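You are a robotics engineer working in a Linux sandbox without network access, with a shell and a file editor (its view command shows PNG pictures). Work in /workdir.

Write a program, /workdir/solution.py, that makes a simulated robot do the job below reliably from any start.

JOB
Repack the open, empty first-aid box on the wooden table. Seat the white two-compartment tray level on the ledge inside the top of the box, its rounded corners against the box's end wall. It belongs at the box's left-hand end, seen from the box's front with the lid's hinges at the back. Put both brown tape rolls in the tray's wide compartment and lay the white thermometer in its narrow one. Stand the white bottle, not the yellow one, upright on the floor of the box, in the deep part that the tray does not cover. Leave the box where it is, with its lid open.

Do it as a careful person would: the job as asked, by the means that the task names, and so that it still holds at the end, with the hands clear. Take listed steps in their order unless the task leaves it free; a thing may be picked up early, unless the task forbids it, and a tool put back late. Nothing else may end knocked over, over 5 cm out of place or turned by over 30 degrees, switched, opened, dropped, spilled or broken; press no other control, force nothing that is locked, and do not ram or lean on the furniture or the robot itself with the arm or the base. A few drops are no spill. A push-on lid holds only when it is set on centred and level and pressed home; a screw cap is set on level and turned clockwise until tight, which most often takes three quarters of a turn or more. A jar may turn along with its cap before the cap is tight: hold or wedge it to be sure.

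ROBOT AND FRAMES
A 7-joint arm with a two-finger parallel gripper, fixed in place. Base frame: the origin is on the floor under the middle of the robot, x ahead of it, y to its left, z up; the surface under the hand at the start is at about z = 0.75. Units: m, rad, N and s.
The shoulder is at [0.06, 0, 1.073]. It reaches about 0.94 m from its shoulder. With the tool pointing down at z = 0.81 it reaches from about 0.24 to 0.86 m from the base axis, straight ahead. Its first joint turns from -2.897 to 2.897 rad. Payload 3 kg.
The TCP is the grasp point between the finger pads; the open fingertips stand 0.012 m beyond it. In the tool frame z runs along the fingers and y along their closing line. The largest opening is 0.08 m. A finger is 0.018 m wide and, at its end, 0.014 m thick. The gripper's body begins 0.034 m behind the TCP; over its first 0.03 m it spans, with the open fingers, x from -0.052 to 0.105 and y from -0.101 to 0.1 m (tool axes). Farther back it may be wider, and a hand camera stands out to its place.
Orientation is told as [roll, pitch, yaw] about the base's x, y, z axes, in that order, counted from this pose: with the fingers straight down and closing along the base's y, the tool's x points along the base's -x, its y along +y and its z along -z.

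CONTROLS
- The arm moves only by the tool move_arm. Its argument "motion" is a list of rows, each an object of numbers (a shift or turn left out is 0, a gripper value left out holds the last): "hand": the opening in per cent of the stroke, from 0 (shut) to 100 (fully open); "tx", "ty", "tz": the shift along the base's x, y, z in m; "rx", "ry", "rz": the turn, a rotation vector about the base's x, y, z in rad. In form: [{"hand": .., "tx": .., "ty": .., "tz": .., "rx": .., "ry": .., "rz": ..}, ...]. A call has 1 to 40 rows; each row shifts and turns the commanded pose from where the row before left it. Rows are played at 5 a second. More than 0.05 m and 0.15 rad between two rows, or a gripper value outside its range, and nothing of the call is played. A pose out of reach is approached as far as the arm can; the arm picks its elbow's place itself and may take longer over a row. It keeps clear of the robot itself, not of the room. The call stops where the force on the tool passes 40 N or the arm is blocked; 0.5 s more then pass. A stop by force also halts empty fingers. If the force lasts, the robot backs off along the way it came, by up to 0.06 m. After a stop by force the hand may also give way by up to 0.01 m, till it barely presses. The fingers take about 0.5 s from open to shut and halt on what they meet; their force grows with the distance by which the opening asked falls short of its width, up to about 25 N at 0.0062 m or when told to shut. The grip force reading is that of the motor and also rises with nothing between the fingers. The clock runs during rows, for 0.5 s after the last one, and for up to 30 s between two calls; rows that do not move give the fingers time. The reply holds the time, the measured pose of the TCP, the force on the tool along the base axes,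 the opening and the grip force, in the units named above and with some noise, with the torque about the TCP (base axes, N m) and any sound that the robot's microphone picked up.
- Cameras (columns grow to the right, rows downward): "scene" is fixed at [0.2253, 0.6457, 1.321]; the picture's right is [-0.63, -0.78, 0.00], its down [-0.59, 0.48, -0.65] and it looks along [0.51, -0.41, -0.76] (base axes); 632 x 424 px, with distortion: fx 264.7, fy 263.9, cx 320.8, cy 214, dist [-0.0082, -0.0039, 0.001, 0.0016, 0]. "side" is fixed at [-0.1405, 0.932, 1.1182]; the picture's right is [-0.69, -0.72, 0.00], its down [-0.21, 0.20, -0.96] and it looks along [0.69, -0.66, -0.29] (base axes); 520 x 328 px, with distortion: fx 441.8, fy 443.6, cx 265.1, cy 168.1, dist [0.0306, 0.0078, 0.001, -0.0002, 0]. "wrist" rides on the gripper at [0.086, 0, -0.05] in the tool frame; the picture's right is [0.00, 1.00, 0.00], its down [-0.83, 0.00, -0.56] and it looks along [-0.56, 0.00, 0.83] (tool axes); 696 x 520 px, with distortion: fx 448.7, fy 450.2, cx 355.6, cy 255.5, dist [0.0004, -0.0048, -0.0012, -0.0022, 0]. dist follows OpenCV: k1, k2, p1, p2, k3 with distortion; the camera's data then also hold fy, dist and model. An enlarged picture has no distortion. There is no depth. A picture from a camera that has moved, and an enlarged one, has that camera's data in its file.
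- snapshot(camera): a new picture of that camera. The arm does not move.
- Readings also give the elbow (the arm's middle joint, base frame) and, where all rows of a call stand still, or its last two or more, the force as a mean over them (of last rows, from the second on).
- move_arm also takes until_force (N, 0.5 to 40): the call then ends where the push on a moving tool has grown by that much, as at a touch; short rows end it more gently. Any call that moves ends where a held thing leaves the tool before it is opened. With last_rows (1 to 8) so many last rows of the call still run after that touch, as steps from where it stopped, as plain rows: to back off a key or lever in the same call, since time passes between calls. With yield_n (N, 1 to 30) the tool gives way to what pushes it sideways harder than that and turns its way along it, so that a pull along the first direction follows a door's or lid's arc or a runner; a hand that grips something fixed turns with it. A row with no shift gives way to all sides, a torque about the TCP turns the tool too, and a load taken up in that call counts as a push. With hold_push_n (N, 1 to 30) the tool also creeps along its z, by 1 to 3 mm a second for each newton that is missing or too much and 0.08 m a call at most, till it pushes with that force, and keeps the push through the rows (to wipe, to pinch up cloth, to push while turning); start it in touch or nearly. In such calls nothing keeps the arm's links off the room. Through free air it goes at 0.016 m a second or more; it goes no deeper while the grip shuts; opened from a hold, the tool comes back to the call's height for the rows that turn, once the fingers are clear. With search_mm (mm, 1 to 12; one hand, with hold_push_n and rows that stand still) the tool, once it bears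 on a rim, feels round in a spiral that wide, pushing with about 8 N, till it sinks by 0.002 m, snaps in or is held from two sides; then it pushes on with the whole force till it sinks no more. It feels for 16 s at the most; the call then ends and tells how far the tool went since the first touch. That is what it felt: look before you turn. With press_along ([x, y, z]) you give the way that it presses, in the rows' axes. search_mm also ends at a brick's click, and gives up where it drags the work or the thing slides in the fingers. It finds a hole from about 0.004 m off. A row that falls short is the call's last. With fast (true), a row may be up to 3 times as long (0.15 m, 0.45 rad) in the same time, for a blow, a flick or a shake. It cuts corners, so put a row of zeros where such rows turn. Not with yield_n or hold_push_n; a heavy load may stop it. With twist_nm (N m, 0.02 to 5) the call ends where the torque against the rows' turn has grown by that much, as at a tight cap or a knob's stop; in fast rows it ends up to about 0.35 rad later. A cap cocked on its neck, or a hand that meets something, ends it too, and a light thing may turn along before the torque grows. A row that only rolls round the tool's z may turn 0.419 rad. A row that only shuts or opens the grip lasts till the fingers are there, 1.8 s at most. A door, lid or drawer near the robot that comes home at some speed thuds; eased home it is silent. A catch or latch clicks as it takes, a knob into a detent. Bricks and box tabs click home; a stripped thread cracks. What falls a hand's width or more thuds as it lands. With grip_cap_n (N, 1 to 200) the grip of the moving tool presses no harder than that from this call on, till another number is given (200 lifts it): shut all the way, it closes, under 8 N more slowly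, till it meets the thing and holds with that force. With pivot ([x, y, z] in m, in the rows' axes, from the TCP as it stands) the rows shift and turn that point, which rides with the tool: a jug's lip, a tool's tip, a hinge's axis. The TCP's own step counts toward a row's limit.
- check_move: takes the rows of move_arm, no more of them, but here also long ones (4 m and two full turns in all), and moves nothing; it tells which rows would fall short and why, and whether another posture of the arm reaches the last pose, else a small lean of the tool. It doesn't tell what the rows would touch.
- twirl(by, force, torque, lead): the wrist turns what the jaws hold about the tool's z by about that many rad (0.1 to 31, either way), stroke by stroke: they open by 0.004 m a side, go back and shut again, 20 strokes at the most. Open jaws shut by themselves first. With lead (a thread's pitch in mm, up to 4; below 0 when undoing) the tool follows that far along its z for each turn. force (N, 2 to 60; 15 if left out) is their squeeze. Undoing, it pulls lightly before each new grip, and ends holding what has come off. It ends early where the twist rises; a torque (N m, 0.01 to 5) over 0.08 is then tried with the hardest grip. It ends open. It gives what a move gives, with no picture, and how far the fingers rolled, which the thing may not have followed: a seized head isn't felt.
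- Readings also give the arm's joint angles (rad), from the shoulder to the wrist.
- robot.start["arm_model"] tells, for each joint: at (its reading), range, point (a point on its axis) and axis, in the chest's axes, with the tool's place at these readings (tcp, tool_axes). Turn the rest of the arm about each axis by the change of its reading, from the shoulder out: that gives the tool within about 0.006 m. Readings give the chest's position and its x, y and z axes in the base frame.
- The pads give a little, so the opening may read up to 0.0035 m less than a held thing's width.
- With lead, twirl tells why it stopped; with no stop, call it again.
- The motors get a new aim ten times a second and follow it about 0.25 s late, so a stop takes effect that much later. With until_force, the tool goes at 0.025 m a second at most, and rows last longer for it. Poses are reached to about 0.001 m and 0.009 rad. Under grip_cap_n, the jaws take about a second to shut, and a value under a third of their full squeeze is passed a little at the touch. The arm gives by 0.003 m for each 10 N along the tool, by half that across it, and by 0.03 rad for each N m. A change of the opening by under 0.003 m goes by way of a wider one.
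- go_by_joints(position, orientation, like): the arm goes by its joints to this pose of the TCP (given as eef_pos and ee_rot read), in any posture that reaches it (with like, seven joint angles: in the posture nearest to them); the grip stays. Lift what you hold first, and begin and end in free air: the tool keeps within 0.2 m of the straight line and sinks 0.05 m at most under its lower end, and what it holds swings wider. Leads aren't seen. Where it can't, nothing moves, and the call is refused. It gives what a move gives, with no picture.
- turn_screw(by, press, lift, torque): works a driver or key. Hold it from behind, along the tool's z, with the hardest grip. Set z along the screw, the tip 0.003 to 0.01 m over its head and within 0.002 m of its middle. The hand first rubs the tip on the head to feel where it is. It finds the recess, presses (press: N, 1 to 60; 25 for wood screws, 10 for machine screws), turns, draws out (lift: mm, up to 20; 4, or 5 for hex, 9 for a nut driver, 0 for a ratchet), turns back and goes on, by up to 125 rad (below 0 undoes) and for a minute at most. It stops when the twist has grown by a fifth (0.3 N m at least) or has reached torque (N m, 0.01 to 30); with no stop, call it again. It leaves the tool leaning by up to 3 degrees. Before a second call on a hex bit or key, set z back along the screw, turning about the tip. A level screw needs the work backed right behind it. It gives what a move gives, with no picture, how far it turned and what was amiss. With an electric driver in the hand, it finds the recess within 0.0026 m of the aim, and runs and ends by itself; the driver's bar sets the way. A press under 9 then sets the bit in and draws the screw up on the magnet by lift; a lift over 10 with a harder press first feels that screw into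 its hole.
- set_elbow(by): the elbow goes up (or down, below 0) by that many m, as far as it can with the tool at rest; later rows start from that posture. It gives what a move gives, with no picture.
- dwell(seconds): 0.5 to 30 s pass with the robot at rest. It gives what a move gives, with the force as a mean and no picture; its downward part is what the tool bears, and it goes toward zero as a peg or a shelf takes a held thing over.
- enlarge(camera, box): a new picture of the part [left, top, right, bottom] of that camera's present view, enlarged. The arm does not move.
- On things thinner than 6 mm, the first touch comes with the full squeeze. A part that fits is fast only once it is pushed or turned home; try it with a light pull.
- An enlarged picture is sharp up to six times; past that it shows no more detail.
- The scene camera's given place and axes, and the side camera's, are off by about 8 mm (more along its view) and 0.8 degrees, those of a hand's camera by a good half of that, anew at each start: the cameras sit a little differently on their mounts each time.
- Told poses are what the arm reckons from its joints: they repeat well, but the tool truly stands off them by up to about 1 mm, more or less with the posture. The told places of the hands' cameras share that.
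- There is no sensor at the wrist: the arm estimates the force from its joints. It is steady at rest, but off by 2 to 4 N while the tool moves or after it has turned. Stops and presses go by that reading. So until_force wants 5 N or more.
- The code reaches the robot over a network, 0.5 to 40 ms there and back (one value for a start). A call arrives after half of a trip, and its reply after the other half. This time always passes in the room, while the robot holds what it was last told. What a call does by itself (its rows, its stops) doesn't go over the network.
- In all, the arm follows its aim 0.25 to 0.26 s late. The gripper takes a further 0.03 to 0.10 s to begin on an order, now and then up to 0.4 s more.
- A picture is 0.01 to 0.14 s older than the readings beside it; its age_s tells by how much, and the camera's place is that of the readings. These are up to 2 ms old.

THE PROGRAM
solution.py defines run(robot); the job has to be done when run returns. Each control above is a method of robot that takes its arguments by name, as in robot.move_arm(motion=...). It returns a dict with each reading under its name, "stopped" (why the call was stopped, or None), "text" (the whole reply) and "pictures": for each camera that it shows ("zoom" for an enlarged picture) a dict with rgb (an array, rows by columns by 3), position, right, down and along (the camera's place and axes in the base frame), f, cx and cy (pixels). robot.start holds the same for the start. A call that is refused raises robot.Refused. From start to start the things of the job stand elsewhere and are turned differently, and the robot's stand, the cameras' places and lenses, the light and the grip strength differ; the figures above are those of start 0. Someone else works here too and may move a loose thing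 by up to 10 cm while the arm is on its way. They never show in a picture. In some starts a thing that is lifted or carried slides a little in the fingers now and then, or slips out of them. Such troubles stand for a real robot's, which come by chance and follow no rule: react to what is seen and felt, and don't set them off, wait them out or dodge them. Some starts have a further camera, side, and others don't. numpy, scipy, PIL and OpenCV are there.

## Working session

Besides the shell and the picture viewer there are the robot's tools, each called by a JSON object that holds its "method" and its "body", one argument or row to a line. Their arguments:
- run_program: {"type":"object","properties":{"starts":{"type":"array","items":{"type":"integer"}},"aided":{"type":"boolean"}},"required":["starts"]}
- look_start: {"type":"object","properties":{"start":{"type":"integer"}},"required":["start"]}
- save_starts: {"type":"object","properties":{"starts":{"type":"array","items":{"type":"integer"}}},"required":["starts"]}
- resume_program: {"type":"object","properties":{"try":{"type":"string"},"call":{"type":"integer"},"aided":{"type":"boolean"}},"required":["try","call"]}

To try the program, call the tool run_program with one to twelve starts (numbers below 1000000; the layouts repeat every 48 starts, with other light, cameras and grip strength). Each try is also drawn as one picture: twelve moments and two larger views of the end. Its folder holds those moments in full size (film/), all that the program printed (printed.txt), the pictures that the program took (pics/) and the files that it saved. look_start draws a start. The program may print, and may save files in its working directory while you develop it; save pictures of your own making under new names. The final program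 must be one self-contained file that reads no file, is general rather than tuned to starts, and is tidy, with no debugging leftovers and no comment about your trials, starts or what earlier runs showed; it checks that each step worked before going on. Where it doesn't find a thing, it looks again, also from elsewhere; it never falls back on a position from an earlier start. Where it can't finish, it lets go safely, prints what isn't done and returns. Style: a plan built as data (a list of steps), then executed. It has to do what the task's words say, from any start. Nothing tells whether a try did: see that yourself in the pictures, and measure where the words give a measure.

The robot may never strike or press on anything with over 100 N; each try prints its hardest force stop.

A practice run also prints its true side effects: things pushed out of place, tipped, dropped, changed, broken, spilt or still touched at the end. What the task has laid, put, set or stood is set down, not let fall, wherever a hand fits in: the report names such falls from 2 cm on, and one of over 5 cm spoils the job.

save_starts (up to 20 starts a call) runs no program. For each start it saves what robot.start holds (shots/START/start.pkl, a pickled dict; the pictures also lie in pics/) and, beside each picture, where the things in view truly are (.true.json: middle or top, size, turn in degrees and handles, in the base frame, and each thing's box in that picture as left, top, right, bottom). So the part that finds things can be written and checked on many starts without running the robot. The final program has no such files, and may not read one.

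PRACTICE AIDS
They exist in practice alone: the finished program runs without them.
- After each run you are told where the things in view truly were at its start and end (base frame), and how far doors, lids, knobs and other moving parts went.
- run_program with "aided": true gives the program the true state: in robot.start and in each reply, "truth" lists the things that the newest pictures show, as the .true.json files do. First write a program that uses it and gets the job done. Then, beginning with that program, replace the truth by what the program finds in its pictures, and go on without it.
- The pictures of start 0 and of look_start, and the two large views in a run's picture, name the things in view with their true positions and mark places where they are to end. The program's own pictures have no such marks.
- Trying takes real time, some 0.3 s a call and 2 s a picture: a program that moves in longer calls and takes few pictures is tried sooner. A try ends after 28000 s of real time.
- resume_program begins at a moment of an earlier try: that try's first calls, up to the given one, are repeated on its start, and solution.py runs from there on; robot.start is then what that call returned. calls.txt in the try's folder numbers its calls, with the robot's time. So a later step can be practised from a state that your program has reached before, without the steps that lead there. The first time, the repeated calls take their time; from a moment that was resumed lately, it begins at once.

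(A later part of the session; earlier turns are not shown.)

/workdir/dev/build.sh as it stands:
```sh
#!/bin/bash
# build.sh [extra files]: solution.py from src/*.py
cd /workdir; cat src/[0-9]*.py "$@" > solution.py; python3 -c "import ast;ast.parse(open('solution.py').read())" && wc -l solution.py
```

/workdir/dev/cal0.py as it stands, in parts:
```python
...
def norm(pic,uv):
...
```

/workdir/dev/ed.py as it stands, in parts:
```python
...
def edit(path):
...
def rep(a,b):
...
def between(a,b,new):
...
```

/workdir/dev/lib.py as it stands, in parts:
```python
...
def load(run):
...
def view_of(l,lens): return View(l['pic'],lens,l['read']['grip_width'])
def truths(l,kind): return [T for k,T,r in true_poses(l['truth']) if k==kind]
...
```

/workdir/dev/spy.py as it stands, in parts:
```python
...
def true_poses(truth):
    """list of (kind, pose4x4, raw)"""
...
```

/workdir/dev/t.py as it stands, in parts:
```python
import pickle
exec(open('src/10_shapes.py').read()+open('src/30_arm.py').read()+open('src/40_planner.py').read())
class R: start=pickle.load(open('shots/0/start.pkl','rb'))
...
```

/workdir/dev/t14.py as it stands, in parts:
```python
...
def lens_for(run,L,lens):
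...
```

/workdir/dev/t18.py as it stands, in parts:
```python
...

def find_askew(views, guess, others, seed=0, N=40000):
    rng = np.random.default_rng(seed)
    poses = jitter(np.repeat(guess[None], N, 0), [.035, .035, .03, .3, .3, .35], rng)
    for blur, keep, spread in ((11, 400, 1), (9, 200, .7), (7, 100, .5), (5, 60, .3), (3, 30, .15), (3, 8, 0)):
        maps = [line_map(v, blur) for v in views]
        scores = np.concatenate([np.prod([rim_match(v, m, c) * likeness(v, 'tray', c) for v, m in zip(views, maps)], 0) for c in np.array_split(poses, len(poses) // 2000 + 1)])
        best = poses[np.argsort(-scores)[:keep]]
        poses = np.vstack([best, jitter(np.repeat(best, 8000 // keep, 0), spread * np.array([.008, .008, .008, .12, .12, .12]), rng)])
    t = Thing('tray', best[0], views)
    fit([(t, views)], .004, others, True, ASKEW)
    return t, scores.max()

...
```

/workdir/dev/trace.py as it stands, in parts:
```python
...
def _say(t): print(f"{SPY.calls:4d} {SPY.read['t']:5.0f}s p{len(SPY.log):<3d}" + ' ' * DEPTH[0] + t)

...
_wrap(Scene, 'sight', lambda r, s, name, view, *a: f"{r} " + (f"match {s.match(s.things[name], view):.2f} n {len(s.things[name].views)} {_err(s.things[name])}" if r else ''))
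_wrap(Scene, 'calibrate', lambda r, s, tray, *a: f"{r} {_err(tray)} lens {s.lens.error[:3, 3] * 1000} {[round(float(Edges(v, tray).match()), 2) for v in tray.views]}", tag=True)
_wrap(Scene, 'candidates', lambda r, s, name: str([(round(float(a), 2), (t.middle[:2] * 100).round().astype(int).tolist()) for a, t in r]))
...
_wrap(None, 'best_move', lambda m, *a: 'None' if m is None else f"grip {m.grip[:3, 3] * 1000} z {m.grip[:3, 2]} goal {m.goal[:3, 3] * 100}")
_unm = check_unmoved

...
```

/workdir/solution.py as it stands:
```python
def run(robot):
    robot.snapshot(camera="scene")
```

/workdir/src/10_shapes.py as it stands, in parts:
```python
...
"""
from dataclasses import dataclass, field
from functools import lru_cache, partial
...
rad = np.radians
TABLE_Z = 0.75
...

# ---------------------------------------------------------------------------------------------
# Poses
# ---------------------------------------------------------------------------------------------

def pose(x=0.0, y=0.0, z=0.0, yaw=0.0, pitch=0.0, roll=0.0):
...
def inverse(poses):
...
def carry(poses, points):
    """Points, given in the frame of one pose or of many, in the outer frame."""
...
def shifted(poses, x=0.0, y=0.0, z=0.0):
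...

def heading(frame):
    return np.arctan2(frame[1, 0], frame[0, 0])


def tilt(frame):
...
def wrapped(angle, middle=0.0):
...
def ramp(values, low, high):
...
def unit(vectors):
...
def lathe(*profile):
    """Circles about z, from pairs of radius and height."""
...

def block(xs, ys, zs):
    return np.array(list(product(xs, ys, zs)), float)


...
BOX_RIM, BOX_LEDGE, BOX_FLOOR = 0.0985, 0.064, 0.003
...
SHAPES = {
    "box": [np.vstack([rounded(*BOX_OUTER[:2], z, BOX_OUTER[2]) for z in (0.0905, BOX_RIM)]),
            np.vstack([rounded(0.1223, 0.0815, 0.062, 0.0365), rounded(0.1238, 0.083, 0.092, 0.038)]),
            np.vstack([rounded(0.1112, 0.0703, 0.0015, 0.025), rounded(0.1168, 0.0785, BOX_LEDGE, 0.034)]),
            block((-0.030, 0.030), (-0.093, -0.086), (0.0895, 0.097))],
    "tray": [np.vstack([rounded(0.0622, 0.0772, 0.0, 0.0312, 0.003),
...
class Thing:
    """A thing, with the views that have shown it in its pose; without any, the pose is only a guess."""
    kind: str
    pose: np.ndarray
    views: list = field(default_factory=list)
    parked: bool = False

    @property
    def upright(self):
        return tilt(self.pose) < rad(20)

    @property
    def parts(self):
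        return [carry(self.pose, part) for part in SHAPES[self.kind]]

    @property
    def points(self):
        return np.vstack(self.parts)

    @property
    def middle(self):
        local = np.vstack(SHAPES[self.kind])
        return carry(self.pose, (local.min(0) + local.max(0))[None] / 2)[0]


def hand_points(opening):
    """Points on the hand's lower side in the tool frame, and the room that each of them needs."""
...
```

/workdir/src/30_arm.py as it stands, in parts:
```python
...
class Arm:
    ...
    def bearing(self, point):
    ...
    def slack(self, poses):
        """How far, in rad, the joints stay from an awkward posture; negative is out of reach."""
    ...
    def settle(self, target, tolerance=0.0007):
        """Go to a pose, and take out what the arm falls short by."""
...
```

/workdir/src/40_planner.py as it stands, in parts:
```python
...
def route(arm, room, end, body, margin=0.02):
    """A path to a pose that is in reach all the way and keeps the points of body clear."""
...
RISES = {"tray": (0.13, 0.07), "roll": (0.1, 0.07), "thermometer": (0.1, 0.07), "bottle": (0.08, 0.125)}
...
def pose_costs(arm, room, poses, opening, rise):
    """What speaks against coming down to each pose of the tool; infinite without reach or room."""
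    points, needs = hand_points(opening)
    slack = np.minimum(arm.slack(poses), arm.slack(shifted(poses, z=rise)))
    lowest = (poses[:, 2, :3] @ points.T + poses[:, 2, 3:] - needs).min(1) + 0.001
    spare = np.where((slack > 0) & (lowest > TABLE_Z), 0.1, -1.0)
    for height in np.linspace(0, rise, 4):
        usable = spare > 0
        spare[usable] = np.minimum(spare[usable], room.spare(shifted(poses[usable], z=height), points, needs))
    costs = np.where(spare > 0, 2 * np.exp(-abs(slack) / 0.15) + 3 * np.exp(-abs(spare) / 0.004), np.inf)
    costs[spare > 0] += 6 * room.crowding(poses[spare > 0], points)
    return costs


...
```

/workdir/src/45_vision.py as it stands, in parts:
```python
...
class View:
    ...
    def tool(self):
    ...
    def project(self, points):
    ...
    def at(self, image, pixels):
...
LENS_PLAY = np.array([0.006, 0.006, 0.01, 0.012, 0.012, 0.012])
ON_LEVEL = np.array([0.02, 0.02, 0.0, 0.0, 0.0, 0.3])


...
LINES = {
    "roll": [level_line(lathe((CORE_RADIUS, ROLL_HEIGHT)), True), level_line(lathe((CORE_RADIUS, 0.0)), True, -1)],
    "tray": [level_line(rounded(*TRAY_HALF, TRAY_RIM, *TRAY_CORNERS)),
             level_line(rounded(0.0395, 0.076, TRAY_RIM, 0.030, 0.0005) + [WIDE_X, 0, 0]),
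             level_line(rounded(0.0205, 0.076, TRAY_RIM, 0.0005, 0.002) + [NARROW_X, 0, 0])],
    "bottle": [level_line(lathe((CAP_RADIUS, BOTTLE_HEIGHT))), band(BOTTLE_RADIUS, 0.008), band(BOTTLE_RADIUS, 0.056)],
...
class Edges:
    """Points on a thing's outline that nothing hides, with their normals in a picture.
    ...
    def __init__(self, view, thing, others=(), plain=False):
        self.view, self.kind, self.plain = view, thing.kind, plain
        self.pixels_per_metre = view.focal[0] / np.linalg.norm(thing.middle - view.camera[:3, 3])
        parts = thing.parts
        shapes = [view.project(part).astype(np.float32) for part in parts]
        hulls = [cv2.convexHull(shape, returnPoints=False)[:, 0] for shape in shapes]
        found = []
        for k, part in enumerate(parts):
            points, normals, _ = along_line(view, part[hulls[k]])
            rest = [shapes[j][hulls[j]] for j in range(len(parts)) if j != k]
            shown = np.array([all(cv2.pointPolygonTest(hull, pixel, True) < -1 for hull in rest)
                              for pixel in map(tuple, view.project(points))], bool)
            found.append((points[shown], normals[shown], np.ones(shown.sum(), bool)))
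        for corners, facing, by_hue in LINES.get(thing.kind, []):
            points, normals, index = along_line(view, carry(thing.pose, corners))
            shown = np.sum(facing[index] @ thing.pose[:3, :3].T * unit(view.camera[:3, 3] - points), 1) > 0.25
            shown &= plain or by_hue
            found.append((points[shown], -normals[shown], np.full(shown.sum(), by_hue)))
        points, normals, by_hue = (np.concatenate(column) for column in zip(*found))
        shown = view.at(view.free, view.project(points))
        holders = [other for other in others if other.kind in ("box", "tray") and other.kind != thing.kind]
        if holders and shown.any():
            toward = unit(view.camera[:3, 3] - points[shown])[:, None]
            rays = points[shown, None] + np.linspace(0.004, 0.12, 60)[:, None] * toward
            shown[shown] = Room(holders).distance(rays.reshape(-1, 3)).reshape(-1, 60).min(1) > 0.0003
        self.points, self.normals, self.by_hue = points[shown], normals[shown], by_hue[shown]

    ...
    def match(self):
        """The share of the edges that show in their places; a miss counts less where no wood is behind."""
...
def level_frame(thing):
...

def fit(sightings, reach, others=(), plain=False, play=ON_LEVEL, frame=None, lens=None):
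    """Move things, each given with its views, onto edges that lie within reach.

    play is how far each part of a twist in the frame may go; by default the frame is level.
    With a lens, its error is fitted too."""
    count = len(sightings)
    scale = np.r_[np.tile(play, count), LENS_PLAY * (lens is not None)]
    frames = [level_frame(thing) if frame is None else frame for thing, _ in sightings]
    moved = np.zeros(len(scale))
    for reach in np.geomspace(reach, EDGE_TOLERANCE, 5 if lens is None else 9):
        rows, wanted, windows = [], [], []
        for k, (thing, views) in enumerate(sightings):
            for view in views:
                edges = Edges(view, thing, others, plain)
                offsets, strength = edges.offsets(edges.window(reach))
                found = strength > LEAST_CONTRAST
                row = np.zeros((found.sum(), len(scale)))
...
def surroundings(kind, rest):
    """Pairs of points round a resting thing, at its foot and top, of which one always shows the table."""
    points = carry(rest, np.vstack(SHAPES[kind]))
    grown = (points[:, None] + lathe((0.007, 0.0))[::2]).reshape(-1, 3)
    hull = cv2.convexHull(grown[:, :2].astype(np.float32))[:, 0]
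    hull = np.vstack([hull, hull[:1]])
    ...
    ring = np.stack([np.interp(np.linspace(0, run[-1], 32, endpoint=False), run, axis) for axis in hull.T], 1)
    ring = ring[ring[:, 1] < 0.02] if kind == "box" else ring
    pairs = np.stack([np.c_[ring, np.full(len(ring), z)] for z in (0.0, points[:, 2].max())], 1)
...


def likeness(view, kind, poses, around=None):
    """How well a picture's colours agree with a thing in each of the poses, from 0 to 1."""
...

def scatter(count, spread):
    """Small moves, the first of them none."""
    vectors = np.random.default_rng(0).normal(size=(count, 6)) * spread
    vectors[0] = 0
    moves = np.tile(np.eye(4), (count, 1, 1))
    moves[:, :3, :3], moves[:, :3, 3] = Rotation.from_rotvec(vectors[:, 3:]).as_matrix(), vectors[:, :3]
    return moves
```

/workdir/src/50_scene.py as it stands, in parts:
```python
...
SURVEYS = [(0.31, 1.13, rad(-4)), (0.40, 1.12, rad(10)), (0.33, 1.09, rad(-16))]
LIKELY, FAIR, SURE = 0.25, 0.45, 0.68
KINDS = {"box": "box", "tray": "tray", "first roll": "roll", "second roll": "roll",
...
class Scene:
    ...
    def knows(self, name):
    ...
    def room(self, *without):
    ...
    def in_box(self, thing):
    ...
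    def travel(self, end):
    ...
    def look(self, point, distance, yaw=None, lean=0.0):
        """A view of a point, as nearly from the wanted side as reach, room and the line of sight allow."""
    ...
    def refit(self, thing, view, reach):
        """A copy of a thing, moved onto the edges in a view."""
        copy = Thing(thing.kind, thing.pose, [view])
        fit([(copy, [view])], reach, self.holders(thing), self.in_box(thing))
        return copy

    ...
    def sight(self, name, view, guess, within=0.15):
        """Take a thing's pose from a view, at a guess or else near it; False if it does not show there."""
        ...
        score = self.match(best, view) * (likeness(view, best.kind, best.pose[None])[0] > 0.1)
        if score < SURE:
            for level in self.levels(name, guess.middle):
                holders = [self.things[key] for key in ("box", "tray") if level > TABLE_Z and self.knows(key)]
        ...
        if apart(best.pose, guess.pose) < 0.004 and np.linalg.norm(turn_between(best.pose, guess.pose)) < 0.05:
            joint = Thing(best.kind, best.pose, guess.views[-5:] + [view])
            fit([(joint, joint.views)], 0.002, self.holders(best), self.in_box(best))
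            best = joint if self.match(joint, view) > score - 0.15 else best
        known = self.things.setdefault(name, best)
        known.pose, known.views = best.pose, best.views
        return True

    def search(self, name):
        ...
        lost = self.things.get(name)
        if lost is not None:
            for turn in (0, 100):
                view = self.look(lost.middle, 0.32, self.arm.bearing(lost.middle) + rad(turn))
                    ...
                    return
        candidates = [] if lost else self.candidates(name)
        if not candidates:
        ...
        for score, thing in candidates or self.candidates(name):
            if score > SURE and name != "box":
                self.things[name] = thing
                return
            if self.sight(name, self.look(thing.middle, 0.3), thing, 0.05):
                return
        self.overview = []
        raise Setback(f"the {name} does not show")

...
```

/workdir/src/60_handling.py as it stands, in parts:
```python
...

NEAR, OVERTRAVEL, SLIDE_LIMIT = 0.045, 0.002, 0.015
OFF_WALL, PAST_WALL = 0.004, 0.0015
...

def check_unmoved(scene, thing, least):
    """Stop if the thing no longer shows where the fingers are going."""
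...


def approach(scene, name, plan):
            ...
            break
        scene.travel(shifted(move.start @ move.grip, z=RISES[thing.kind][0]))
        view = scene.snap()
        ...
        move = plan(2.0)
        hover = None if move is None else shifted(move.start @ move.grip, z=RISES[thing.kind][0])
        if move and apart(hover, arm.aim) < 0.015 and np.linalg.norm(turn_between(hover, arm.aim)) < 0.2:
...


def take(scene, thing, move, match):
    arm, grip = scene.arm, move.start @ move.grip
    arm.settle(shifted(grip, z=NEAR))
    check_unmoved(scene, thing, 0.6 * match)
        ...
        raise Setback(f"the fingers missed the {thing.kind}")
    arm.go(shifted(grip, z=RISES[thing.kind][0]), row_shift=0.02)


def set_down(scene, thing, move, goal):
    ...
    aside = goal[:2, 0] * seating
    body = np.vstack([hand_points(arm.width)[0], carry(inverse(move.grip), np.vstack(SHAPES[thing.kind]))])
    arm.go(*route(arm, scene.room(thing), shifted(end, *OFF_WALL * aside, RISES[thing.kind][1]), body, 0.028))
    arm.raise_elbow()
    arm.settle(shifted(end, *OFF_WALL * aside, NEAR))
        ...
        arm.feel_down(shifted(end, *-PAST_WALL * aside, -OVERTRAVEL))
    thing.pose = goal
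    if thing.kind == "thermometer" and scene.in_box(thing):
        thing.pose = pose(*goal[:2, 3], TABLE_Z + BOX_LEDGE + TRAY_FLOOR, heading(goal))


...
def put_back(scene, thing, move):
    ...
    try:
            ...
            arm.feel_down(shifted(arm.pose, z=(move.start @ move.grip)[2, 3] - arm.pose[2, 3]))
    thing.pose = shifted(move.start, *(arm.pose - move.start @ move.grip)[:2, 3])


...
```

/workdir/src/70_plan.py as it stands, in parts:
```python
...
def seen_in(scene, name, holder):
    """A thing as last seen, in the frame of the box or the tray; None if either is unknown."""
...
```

```bash
cd /workdir/dev && sed -i 's/def find_askew(views, guess, others, seed=0, N=40000):/def find_askew(views, guess, others, seed=0, N=60000, S=[.045, .045, .03, .3, .3, .5]):/; s/\[.035, .035, .03, .3, .3, .35\], rng)/S, rng)/' t18.py && cat > t19.py <<'PYEOF'
from t18 import *
for run,idx in (('018_start26',(17,18)),('018_start28',(14,15)),('018_start34',(17,18)),('018_start35',(14,15)),('018_start8',(16,17)),('018_start31',(22,23))):
    L,lens=load(run); lens_for(run,L,lens); views=[view_of(L[i],lens) for i in idx]
    r=[r for k,T,r in true_poses(L[idx[0]]['truth']) if k=='tray'][0]
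    B=[T for l in L[:idx[1]+1] for T in truths(l,'box')][-1]; box=Thing('box',B); out=[]
    for seed,(d,yaw) in enumerate(((.05,20),(.05,40),(.08,20),(.08,40),(.11,30),(.03,90),(.03,180),(.2,0))):
        a=seed*2.1; guess=pose(*(np.array(r['centre'])[:2]+d*np.array([np.cos(a),np.sin(a)])),.79,rad(r['yaw']+yaw))
        t,s=find_askew(views,guess,[box],seed); ok=np.linalg.norm(t.middle-r['centre'])<.004 and abs(wrapped(heading(t.pose)-rad(r['yaw'])))<.05
        out.append(f"{'ok ' if ok else 'BAD'} {s:.2f} {min(Edges(v,t,[box],True).match() for v in views):.2f}")
    print(run[4:],' | '.join(out))
PYEOF
python3 t19.py
```

```text
start26 ok  0.90 0.70 | ok  0.90 0.70 | ok  0.90 0.70 | ok  0.90 0.70 | ok  0.89 0.70 | ok  0.89 0.70 | BAD 0.61 0.32 | BAD 0.49 0.47
start28 ok  0.88 0.71 | ok  0.87 0.75 | ok  0.88 0.73 | ok  0.88 0.75 | ok  0.87 0.76 | ok  0.88 0.76 | BAD 0.76 0.30 | BAD 0.80 0.10
start34 ok  0.93 0.78 | ok  0.93 0.78 | ok  0.93 0.78 | ok  0.94 0.78 | ok  0.93 0.78 | ok  0.92 0.78 | BAD 0.61 0.13 | BAD 0.56 0.38
start35 ok  0.98 0.77 | ok  0.98 0.77 | ok  0.97 0.76 | ok  0.98 0.78 | ok  0.98 0.77 | ok  0.77 0.78 | BAD 0.52 0.41 | BAD 0.47 0.34
start8 ok  0.96 0.72 | ok  0.96 0.72 | ok  0.95 0.72 | ok  0.96 0.72 | ok  0.95 0.73 | ok  0.95 0.72 | BAD 0.42 0.31 | ok  0.69 0.63
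start31 ok  0.96 0.68 | ok  0.96 0.68 | ok  0.96 0.68 | BAD 0.94 0.67 | ok  0.96 0.68 | ok  0.94 0.68 | BAD 0.88 0.20 | BAD 0.70 0.24
```

```bash
cd /workdir/dev && python3 - <<'PYEOF'
import ed
ed.edit('10_shapes.py')
ed.rep('''    """A thing, with the views that have shown it in its pose; without any, the pose is only a guess."""''',
'''    """A thing, with the views that have shown it in its pose; without any, the pose is only a guess.

    It is askew where it has come to rest on something uneven, and parked once it has been set aside."""''')
ed.rep('''    parked: bool = False
''','''    askew: bool = False
    parked: bool = False
''')
ed.rep('''def heading(frame):''','''def backed(tools, distance):
    """Poses of the tool drawn back upward, as steeply as it goes without a shift along the closing line."""
    closing = tools[..., :3, 1]
    return shifted(tools, *(distance * unit([0, 0, 1] - closing * closing[..., 2:])).T)


def heading(frame):''')
ed.rep('''def block(xs, ys, zs):''','''def evenly(corners, count):
    """So many points at even distances on a closed line."""
    corners = np.vstack([corners, corners[:1]])
    run = np.r_[0, np.cumsum(np.linalg.norm(np.diff(corners, axis=0), axis=1))]
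    return np.stack([np.interp(np.linspace(0, run[-1], count, endpoint=False), run, axis) for axis in corners.T], 1)


def block(xs, ys, zs):''')

ed.edit('40_planner.py')
ed.rep('arm.slack(shifted(poses, z=rise)))','arm.slack(backed(poses, rise)))')
ed.rep('room.spare(shifted(poses[usable], z=height), points, needs))','room.spare(backed(poses[usable], height), points, needs))')
ed.rep('''# ---------------------------------------------------------------------------------------------
# Grips
''','''def way_out(room, tool, body):
    """The least level shift that takes the points of body out from under the box's rim."""
    shifts = lathe(*[(radius, 0.0) for radius in np.arange(0, 0.041, 0.005)])[::2]
    spare = room.spare(shifted(np.repeat(tool[None], len(shifts), 0), *shifts.T), body)
    return shifts[np.argmax(np.minimum(spare, 0.008) - 0.3 * np.linalg.norm(shifts, axis=1))]


# ---------------------------------------------------------------------------------------------
# Grips
''')

ed.edit('45_vision.py')
ed.rep('''ON_LEVEL = np.array([0.02, 0.02, 0.0, 0.0, 0.0, 0.3])
''','''ON_LEVEL, ANY_WAY = np.array([0.02, 0.02, 0.0, 0.0, 0.0, 0.3]), np.array([0.02, 0.02, 0.02, 0.3, 0.3, 0.3])
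''')
ed.between('def fit(sightings','    moved = np.zeros','''def fit(sightings, reach, others=(), plain=False, lens=None):
    """Move things, each given with its views, onto edges that lie within reach; with a lens, fit its error too."""
    plays = [ANY_WAY if thing.askew else ON_LEVEL for thing, _ in sightings]
    scale = np.concatenate(plays + [LENS_PLAY * (lens is not None)])
    frames = [level_frame(thing) for thing, _ in sightings]
''')
ed.rep('''        self.view, self.kind, self.plain = view, thing.kind, plain
''','''        plain = plain or thing.askew
        self.view, self.kind, self.plain = view, thing.kind, plain
''')
ed.between('    hull = cv2.convexHull(grown','    ring = ring[ring','''    ring = evenly(cv2.convexHull(grown[:, :2].astype(np.float32))[:, 0], 32)
''')
ed.between('def scatter(count',None,'''def scatter(count, spread):
    """Small moves, the first of them none."""
    vectors = np.random.default_rng(count).normal(size=(count, 6)) * spread
    vectors[0] = 0
    moves = np.tile(np.eye(4), (count, 1, 1))
    moves[:, :3, :3], moves[:, :3, 3] = Rotation.from_rotvec(vectors[:, 3:]).as_matrix(), vectors[:, :3]
    return moves


# ---------------------------------------------------------------------------------------------
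# Finding a thing that has fallen askew
# ---------------------------------------------------------------------------------------------

DIRECTIONS = 8
RIMS = np.array([evenly(line, 28) for line, _, _ in LINES["tray"][1:]])


def line_maps(view, blur):
    """For each of some directions, how near each pixel lies to an edge that runs that way."""
    down, right = np.gradient(view.light)
    maps = []
    for angle in np.pi * np.arange(DIRECTIONS) / DIRECTIONS:
        across, along = (abs(down * np.cos(a) - right * np.sin(a)) for a in (angle, angle + np.pi / 2))
        edges = ramp(cv2.GaussianBlur(across - 1.5 * along, (0, 0), 1.0), 0.001, 0.012) * view.free
        maps.append(cv2.GaussianBlur(cv2.dilate(edges.astype(np.float32), np.ones((blur, blur))), (0, 0), blur / 2))
    return np.stack(maps, -1)


def rim_match(view, maps, poses):
    """For each pose of the tray, the share of its rims that lie along edges."""
    pixels = view.project(carry(poses, RIMS.reshape(-1, 3))).reshape(len(poses), *RIMS.shape[:2], 2)
    ahead = np.roll(pixels, -1, 2) - pixels
    ways = np.round(np.arctan2(ahead[..., 1], ahead[..., 0]) / np.pi * DIRECTIONS).astype(int) % DIRECTIONS
    return np.take_along_axis(view.at(maps, pixels + ahead / 2), ways[..., None], -1).mean((1, 2, 3))


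def find_askew(views, guess, others):
    """The pose near a guess, at any height and slant, that fits several views best; narrowed down in rounds."""
    poses = guess.pose @ scatter(60000, [0.045, 0.045, 0.03, 0.3, 0.3, 0.5])
    for blur, keep, spread in ((11, 400, 1.0), (9, 200, 0.7), (7, 100, 0.5), (5, 50, 0.3), (3, 25, 0.15), (3, 1, 0.0)):
        scores = np.ones(len(poses))
        for view in views:
            maps = line_maps(view, blur)
            scores *= np.concatenate([rim_match(view, maps, chunk) * likeness(view, guess.kind, chunk)
                                      for chunk in np.array_split(poses, len(poses) // 1000)])
        best = poses[np.argsort(-scores)[:keep]]
        poses = np.vstack([best, np.repeat(best, 8000 // keep, 0) @ scatter(8000, spread * np.repeat([0.008, 0.12], 3))])
    thing = Thing(guess.kind, poses[0], views, askew=True)
    fit([(thing, views)], 0.004, others)
    return thing
''')

ed.edit('50_scene.py')
ed.rep('copy = Thing(thing.kind, thing.pose, [view])','copy = replace(thing, views=[view])')
ed.rep('''        if score < SURE:
            for level''','''        if score < SURE and not guess.askew:
            for level''')
ed.rep('joint = Thing(best.kind, best.pose, guess.views[-5:] + [view])','joint = replace(best, views=guess.views[-5:] + [view])')
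ed.rep('''        known = self.things.setdefault(name, best)
        known.pose, known.views = best.pose, best.views
        return True
''','''        self.note(name, best)
        return True

    def note(self, name, thing):
        known = self.things.setdefault(name, thing)
        known.pose, known.views, known.askew = thing.pose, thing.views, thing.askew

    def sight_askew(self, name, views, guess):
        """Take a thing's pose from several views, however it lies near a guess; False if it does not show there."""
        holders = [self.things[key] for key in ("box", "tray") if key != name and self.knows(key)]
        for turn in (0, np.pi):
            found = find_askew(views, Thing(guess.kind, pose(*guess.pose[:2, 3], TABLE_Z + 0.04, heading(guess.pose) + turn)), holders)
            if min(Edges(view, found, holders).match() for view in views) > CREDIBLE:
                for level in TABLE_Z, TABLE_Z + BOX_LEDGE:
                    if tilt(found.pose) < rad(2) and abs(found.pose[2, 3] - level) < 0.002:
                        found = Thing(found.kind, pose(*found.pose[:2, 3], level, heading(found.pose)), views)
                self.note(name, found)
                return True
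        return False

    def look_round(self, name, guess, distance, within):
        """Look for a thing at a guess, if need be from a second side."""
        views = []
        for turn in (0, 100):
            views.append(self.look(guess.middle, distance, self.arm.bearing(guess.middle) + rad(turn)))
            if name != "tray" and self.sight(name, views[-1], guess, within):
                return True
        return name == "tray" and self.sight_askew(name, views, guess)
''')
ed.between('        if lost is not None:\n            for turn','        candidates = [] if lost','''        if lost is not None and self.look_round(name, lost, 0.32, 0.3):
            return
''')
ed.rep('''            if score > SURE and name != "box":
                self.things[name] = thing
                return
            if self.sight(name, self.look(thing.middle, 0.3), thing, 0.05):
                return
''','''            if score > SURE and name not in ("box", "tray"):
                self.note(name, thing)
                return
            if self.look_round(name, thing, 0.3, 0.05):
                return
''')
ed.rep('LIKELY, FAIR, SURE = 0.25, 0.45, 0.68','LIKELY, FAIR, CREDIBLE, SURE = 0.25, 0.45, 0.55, 0.68')
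ed.edit('10_shapes.py')
ed.rep('import dataclass, field','import dataclass, field, replace')

ed.edit('60_handling.py')
ed.rep('scene.travel(shifted(move.start @ move.grip, z=RISES[thing.kind][0]))','scene.travel(backed(move.start @ move.grip, RISES[thing.kind][0]))')
ed.rep('None if move is None else shifted(move.start @ move.grip, z=RISES[thing.kind][0])','None if move is None else backed(move.start @ move.grip, RISES[thing.kind][0])')
ed.rep('arm.settle(shifted(grip, z=NEAR))','arm.settle(backed(grip, NEAR))')
ed.rep('''    arm.go(shifted(grip, z=RISES[thing.kind][0]), row_shift=0.02)
''','''    aside = way_out(scene.room(thing), shifted(grip, z=LOOSE), laden(arm, thing, move))
    move.start, grip = shifted(move.start, *aside), shifted(grip, *aside)
    arm.go(*[shifted(grip, z=LOOSE)] * (2 if aside.any() else 0), shifted(grip, z=RISES[thing.kind][0]), row_shift=0.02)
''')
ed.rep('''    body = np.vstack([hand_points(arm.width)[0], carry(inverse(move.grip), np.vstack(SHAPES[thing.kind]))])
    arm.go(*route(arm, scene.room(thing), shifted(end, *OFF_WALL * aside, RISES[thing.kind][1]), body, 0.028))
''','''    above = shifted(end, *OFF_WALL * aside, RISES[thing.kind][1])
    arm.go(*route(arm, scene.room(thing), above, laden(arm, thing, move), CARRYING_ROOM))
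''')
ed.rep('''def check_unmoved(''','''def laden(arm, thing, move):
    """Points on the hand and on the thing in it, in the tool frame."""
    outline = np.vstack([evenly(part, 4 * len(part)) for part in SHAPES[thing.kind]] + SHAPES[thing.kind])
    return np.vstack([hand_points(arm.width)[0], carry(inverse(move.grip), outline)])


def check_unmoved(''')
ed.rep('NEAR, OVERTRAVEL, SLIDE_LIMIT = 0.045, 0.002, 0.015','NEAR, LOOSE, CARRYING_ROOM = 0.045, 0.015, 0.028\nOVERTRAVEL, SLIDE_LIMIT = 0.002, 0.015')
ed.rep('''    thing.pose = goal
''','''    thing.pose, thing.askew = goal, False
''')
ed.rep('''    thing.pose = shifted(move.start, *(arm.pose - move.start @ move.grip)[:2, 3])
''','''    held = arm.pose @ inverse(move.grip)
    thing.pose, thing.askew = pose(*held[:2, 3], TABLE_Z, heading(held)), False
''')
PYEOF
cd /workdir; sed -i "s/^_wrap(Scene, 'calibrate'/_wrap(Scene, 'sight_askew', lambda r, s, name, views, *a: f\"{r} \" + (f\"askew {s.things[name].askew} match {[round(float(s.match(s.things[name], v)), 2) for v in views]} {_err(s.things[name])}\" if r else ''))\n_wrap(None, 'way_out', lambda r, *a: str(r * 1000))\n_wrap(Scene, 'calibrate'/" dev/trace.py
cat > dev/t20.py <<'PYEOF'
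from t14 import *
for run,idx in (('018_start26',(17,18)),('018_start28',(14,15)),('018_start34',(17,18)),('018_start35',(14,15)),('018_start8',(16,17)),('018_start31',(22,23))):
    L,lens=load(run); lens_for(run,L,lens); views=[view_of(L[i],lens) for i in idx]
    r=[r for k,T,r in true_poses(L[idx[0]]['truth']) if k=='tray'][0]
    B=[T for l in L[:idx[1]+1] for T in truths(l,'box')][-1]; box=Thing('box',B); out=[]
    for seed,(d,yaw) in enumerate(((.03,10),(.05,40),(.08,20),(.08,40),(.11,30))):
        a=seed*2.1; guess=pose(*(np.array(r['centre'])[:2]+d*np.array([np.cos(a),np.sin(a)])),.79,rad(r['yaw']+yaw)); t0=time.time()
        t=find_askew(views,Thing('tray',guess),[box])
        out.append(f"{np.linalg.norm(t.middle-r['centre'])*1000:.1f} {np.degrees(tilt(t.pose))-r['tilt']:.1f} {min(Edges(v,t,[box]).match() for v in views):.2f}")
    print(run[4:],' | '.join(out),'%.1fs'%(time.time()-t0))
PYEOF
cd dev; python3 t20.py
```

```text
start26 1.8 -0.1 0.70 | 1.8 -0.1 0.70 | 1.8 -0.1 0.70 | 1.8 -0.1 0.70 | 1.8 -0.1 0.70 2.0s
start28 0.4 0.4 0.73 | 0.4 0.3 0.76 | 0.5 0.3 0.76 | 0.5 0.3 0.76 | 0.4 0.5 0.71 1.9s
start34 0.9 -0.0 0.78 | 0.9 -0.0 0.78 | 0.9 -0.0 0.78 | 0.9 -0.0 0.78 | 0.9 -0.0 0.78 2.0s
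start35 0.6 -0.1 0.77 | 0.5 -0.3 0.77 | 0.6 -0.1 0.77 | 0.6 -0.1 0.77 | 0.6 -1.0 0.78 1.9s
start8 0.8 0.5 0.72 | 0.8 0.5 0.72 | 0.8 0.5 0.72 | 0.8 0.5 0.72 | 0.8 0.5 0.72 2.1s
start31 0.7 0.3 0.68 | 0.7 0.3 0.68 | 0.7 0.3 0.68 | 0.7 0.3 0.68 | 0.7 0.3 0.68 2.0s
```

```bash
cd /workdir && python3 - <<'PYEOF'
s=open('dev/trace.py').read()
s=s.replace("_unm = check_unmoved","""_lib = Scene.look_into_box


def _look_into_box(s):
    _lib(s); t = seen_in(s, 'tray', 'box')
    if t is not None and s.in_box(s.things['tray']): _say(f"  seat off {(t.pose[:3, 3] - [SEAT_X, 0, BOX_LEDGE]) * 1000} yaw {np.degrees(heading(t.pose)):.1f}")


Scene.look_into_box = _look_into_box
_unm = check_unmoved""")
open('dev/trace.py','w').write(s)
PYEOF
echo "dict(steps=[0,1,3], events={'tray': ('drop', 0.3, 1.0), 'roll': ('drop', 0.6, 1.0), 'thermometer': ('drop', 0.6, 1.0)})" > dev/chaos.txt && dev/build.sh dev/trace.py dev/chaos.py
```

```text
1754 solution.py
```

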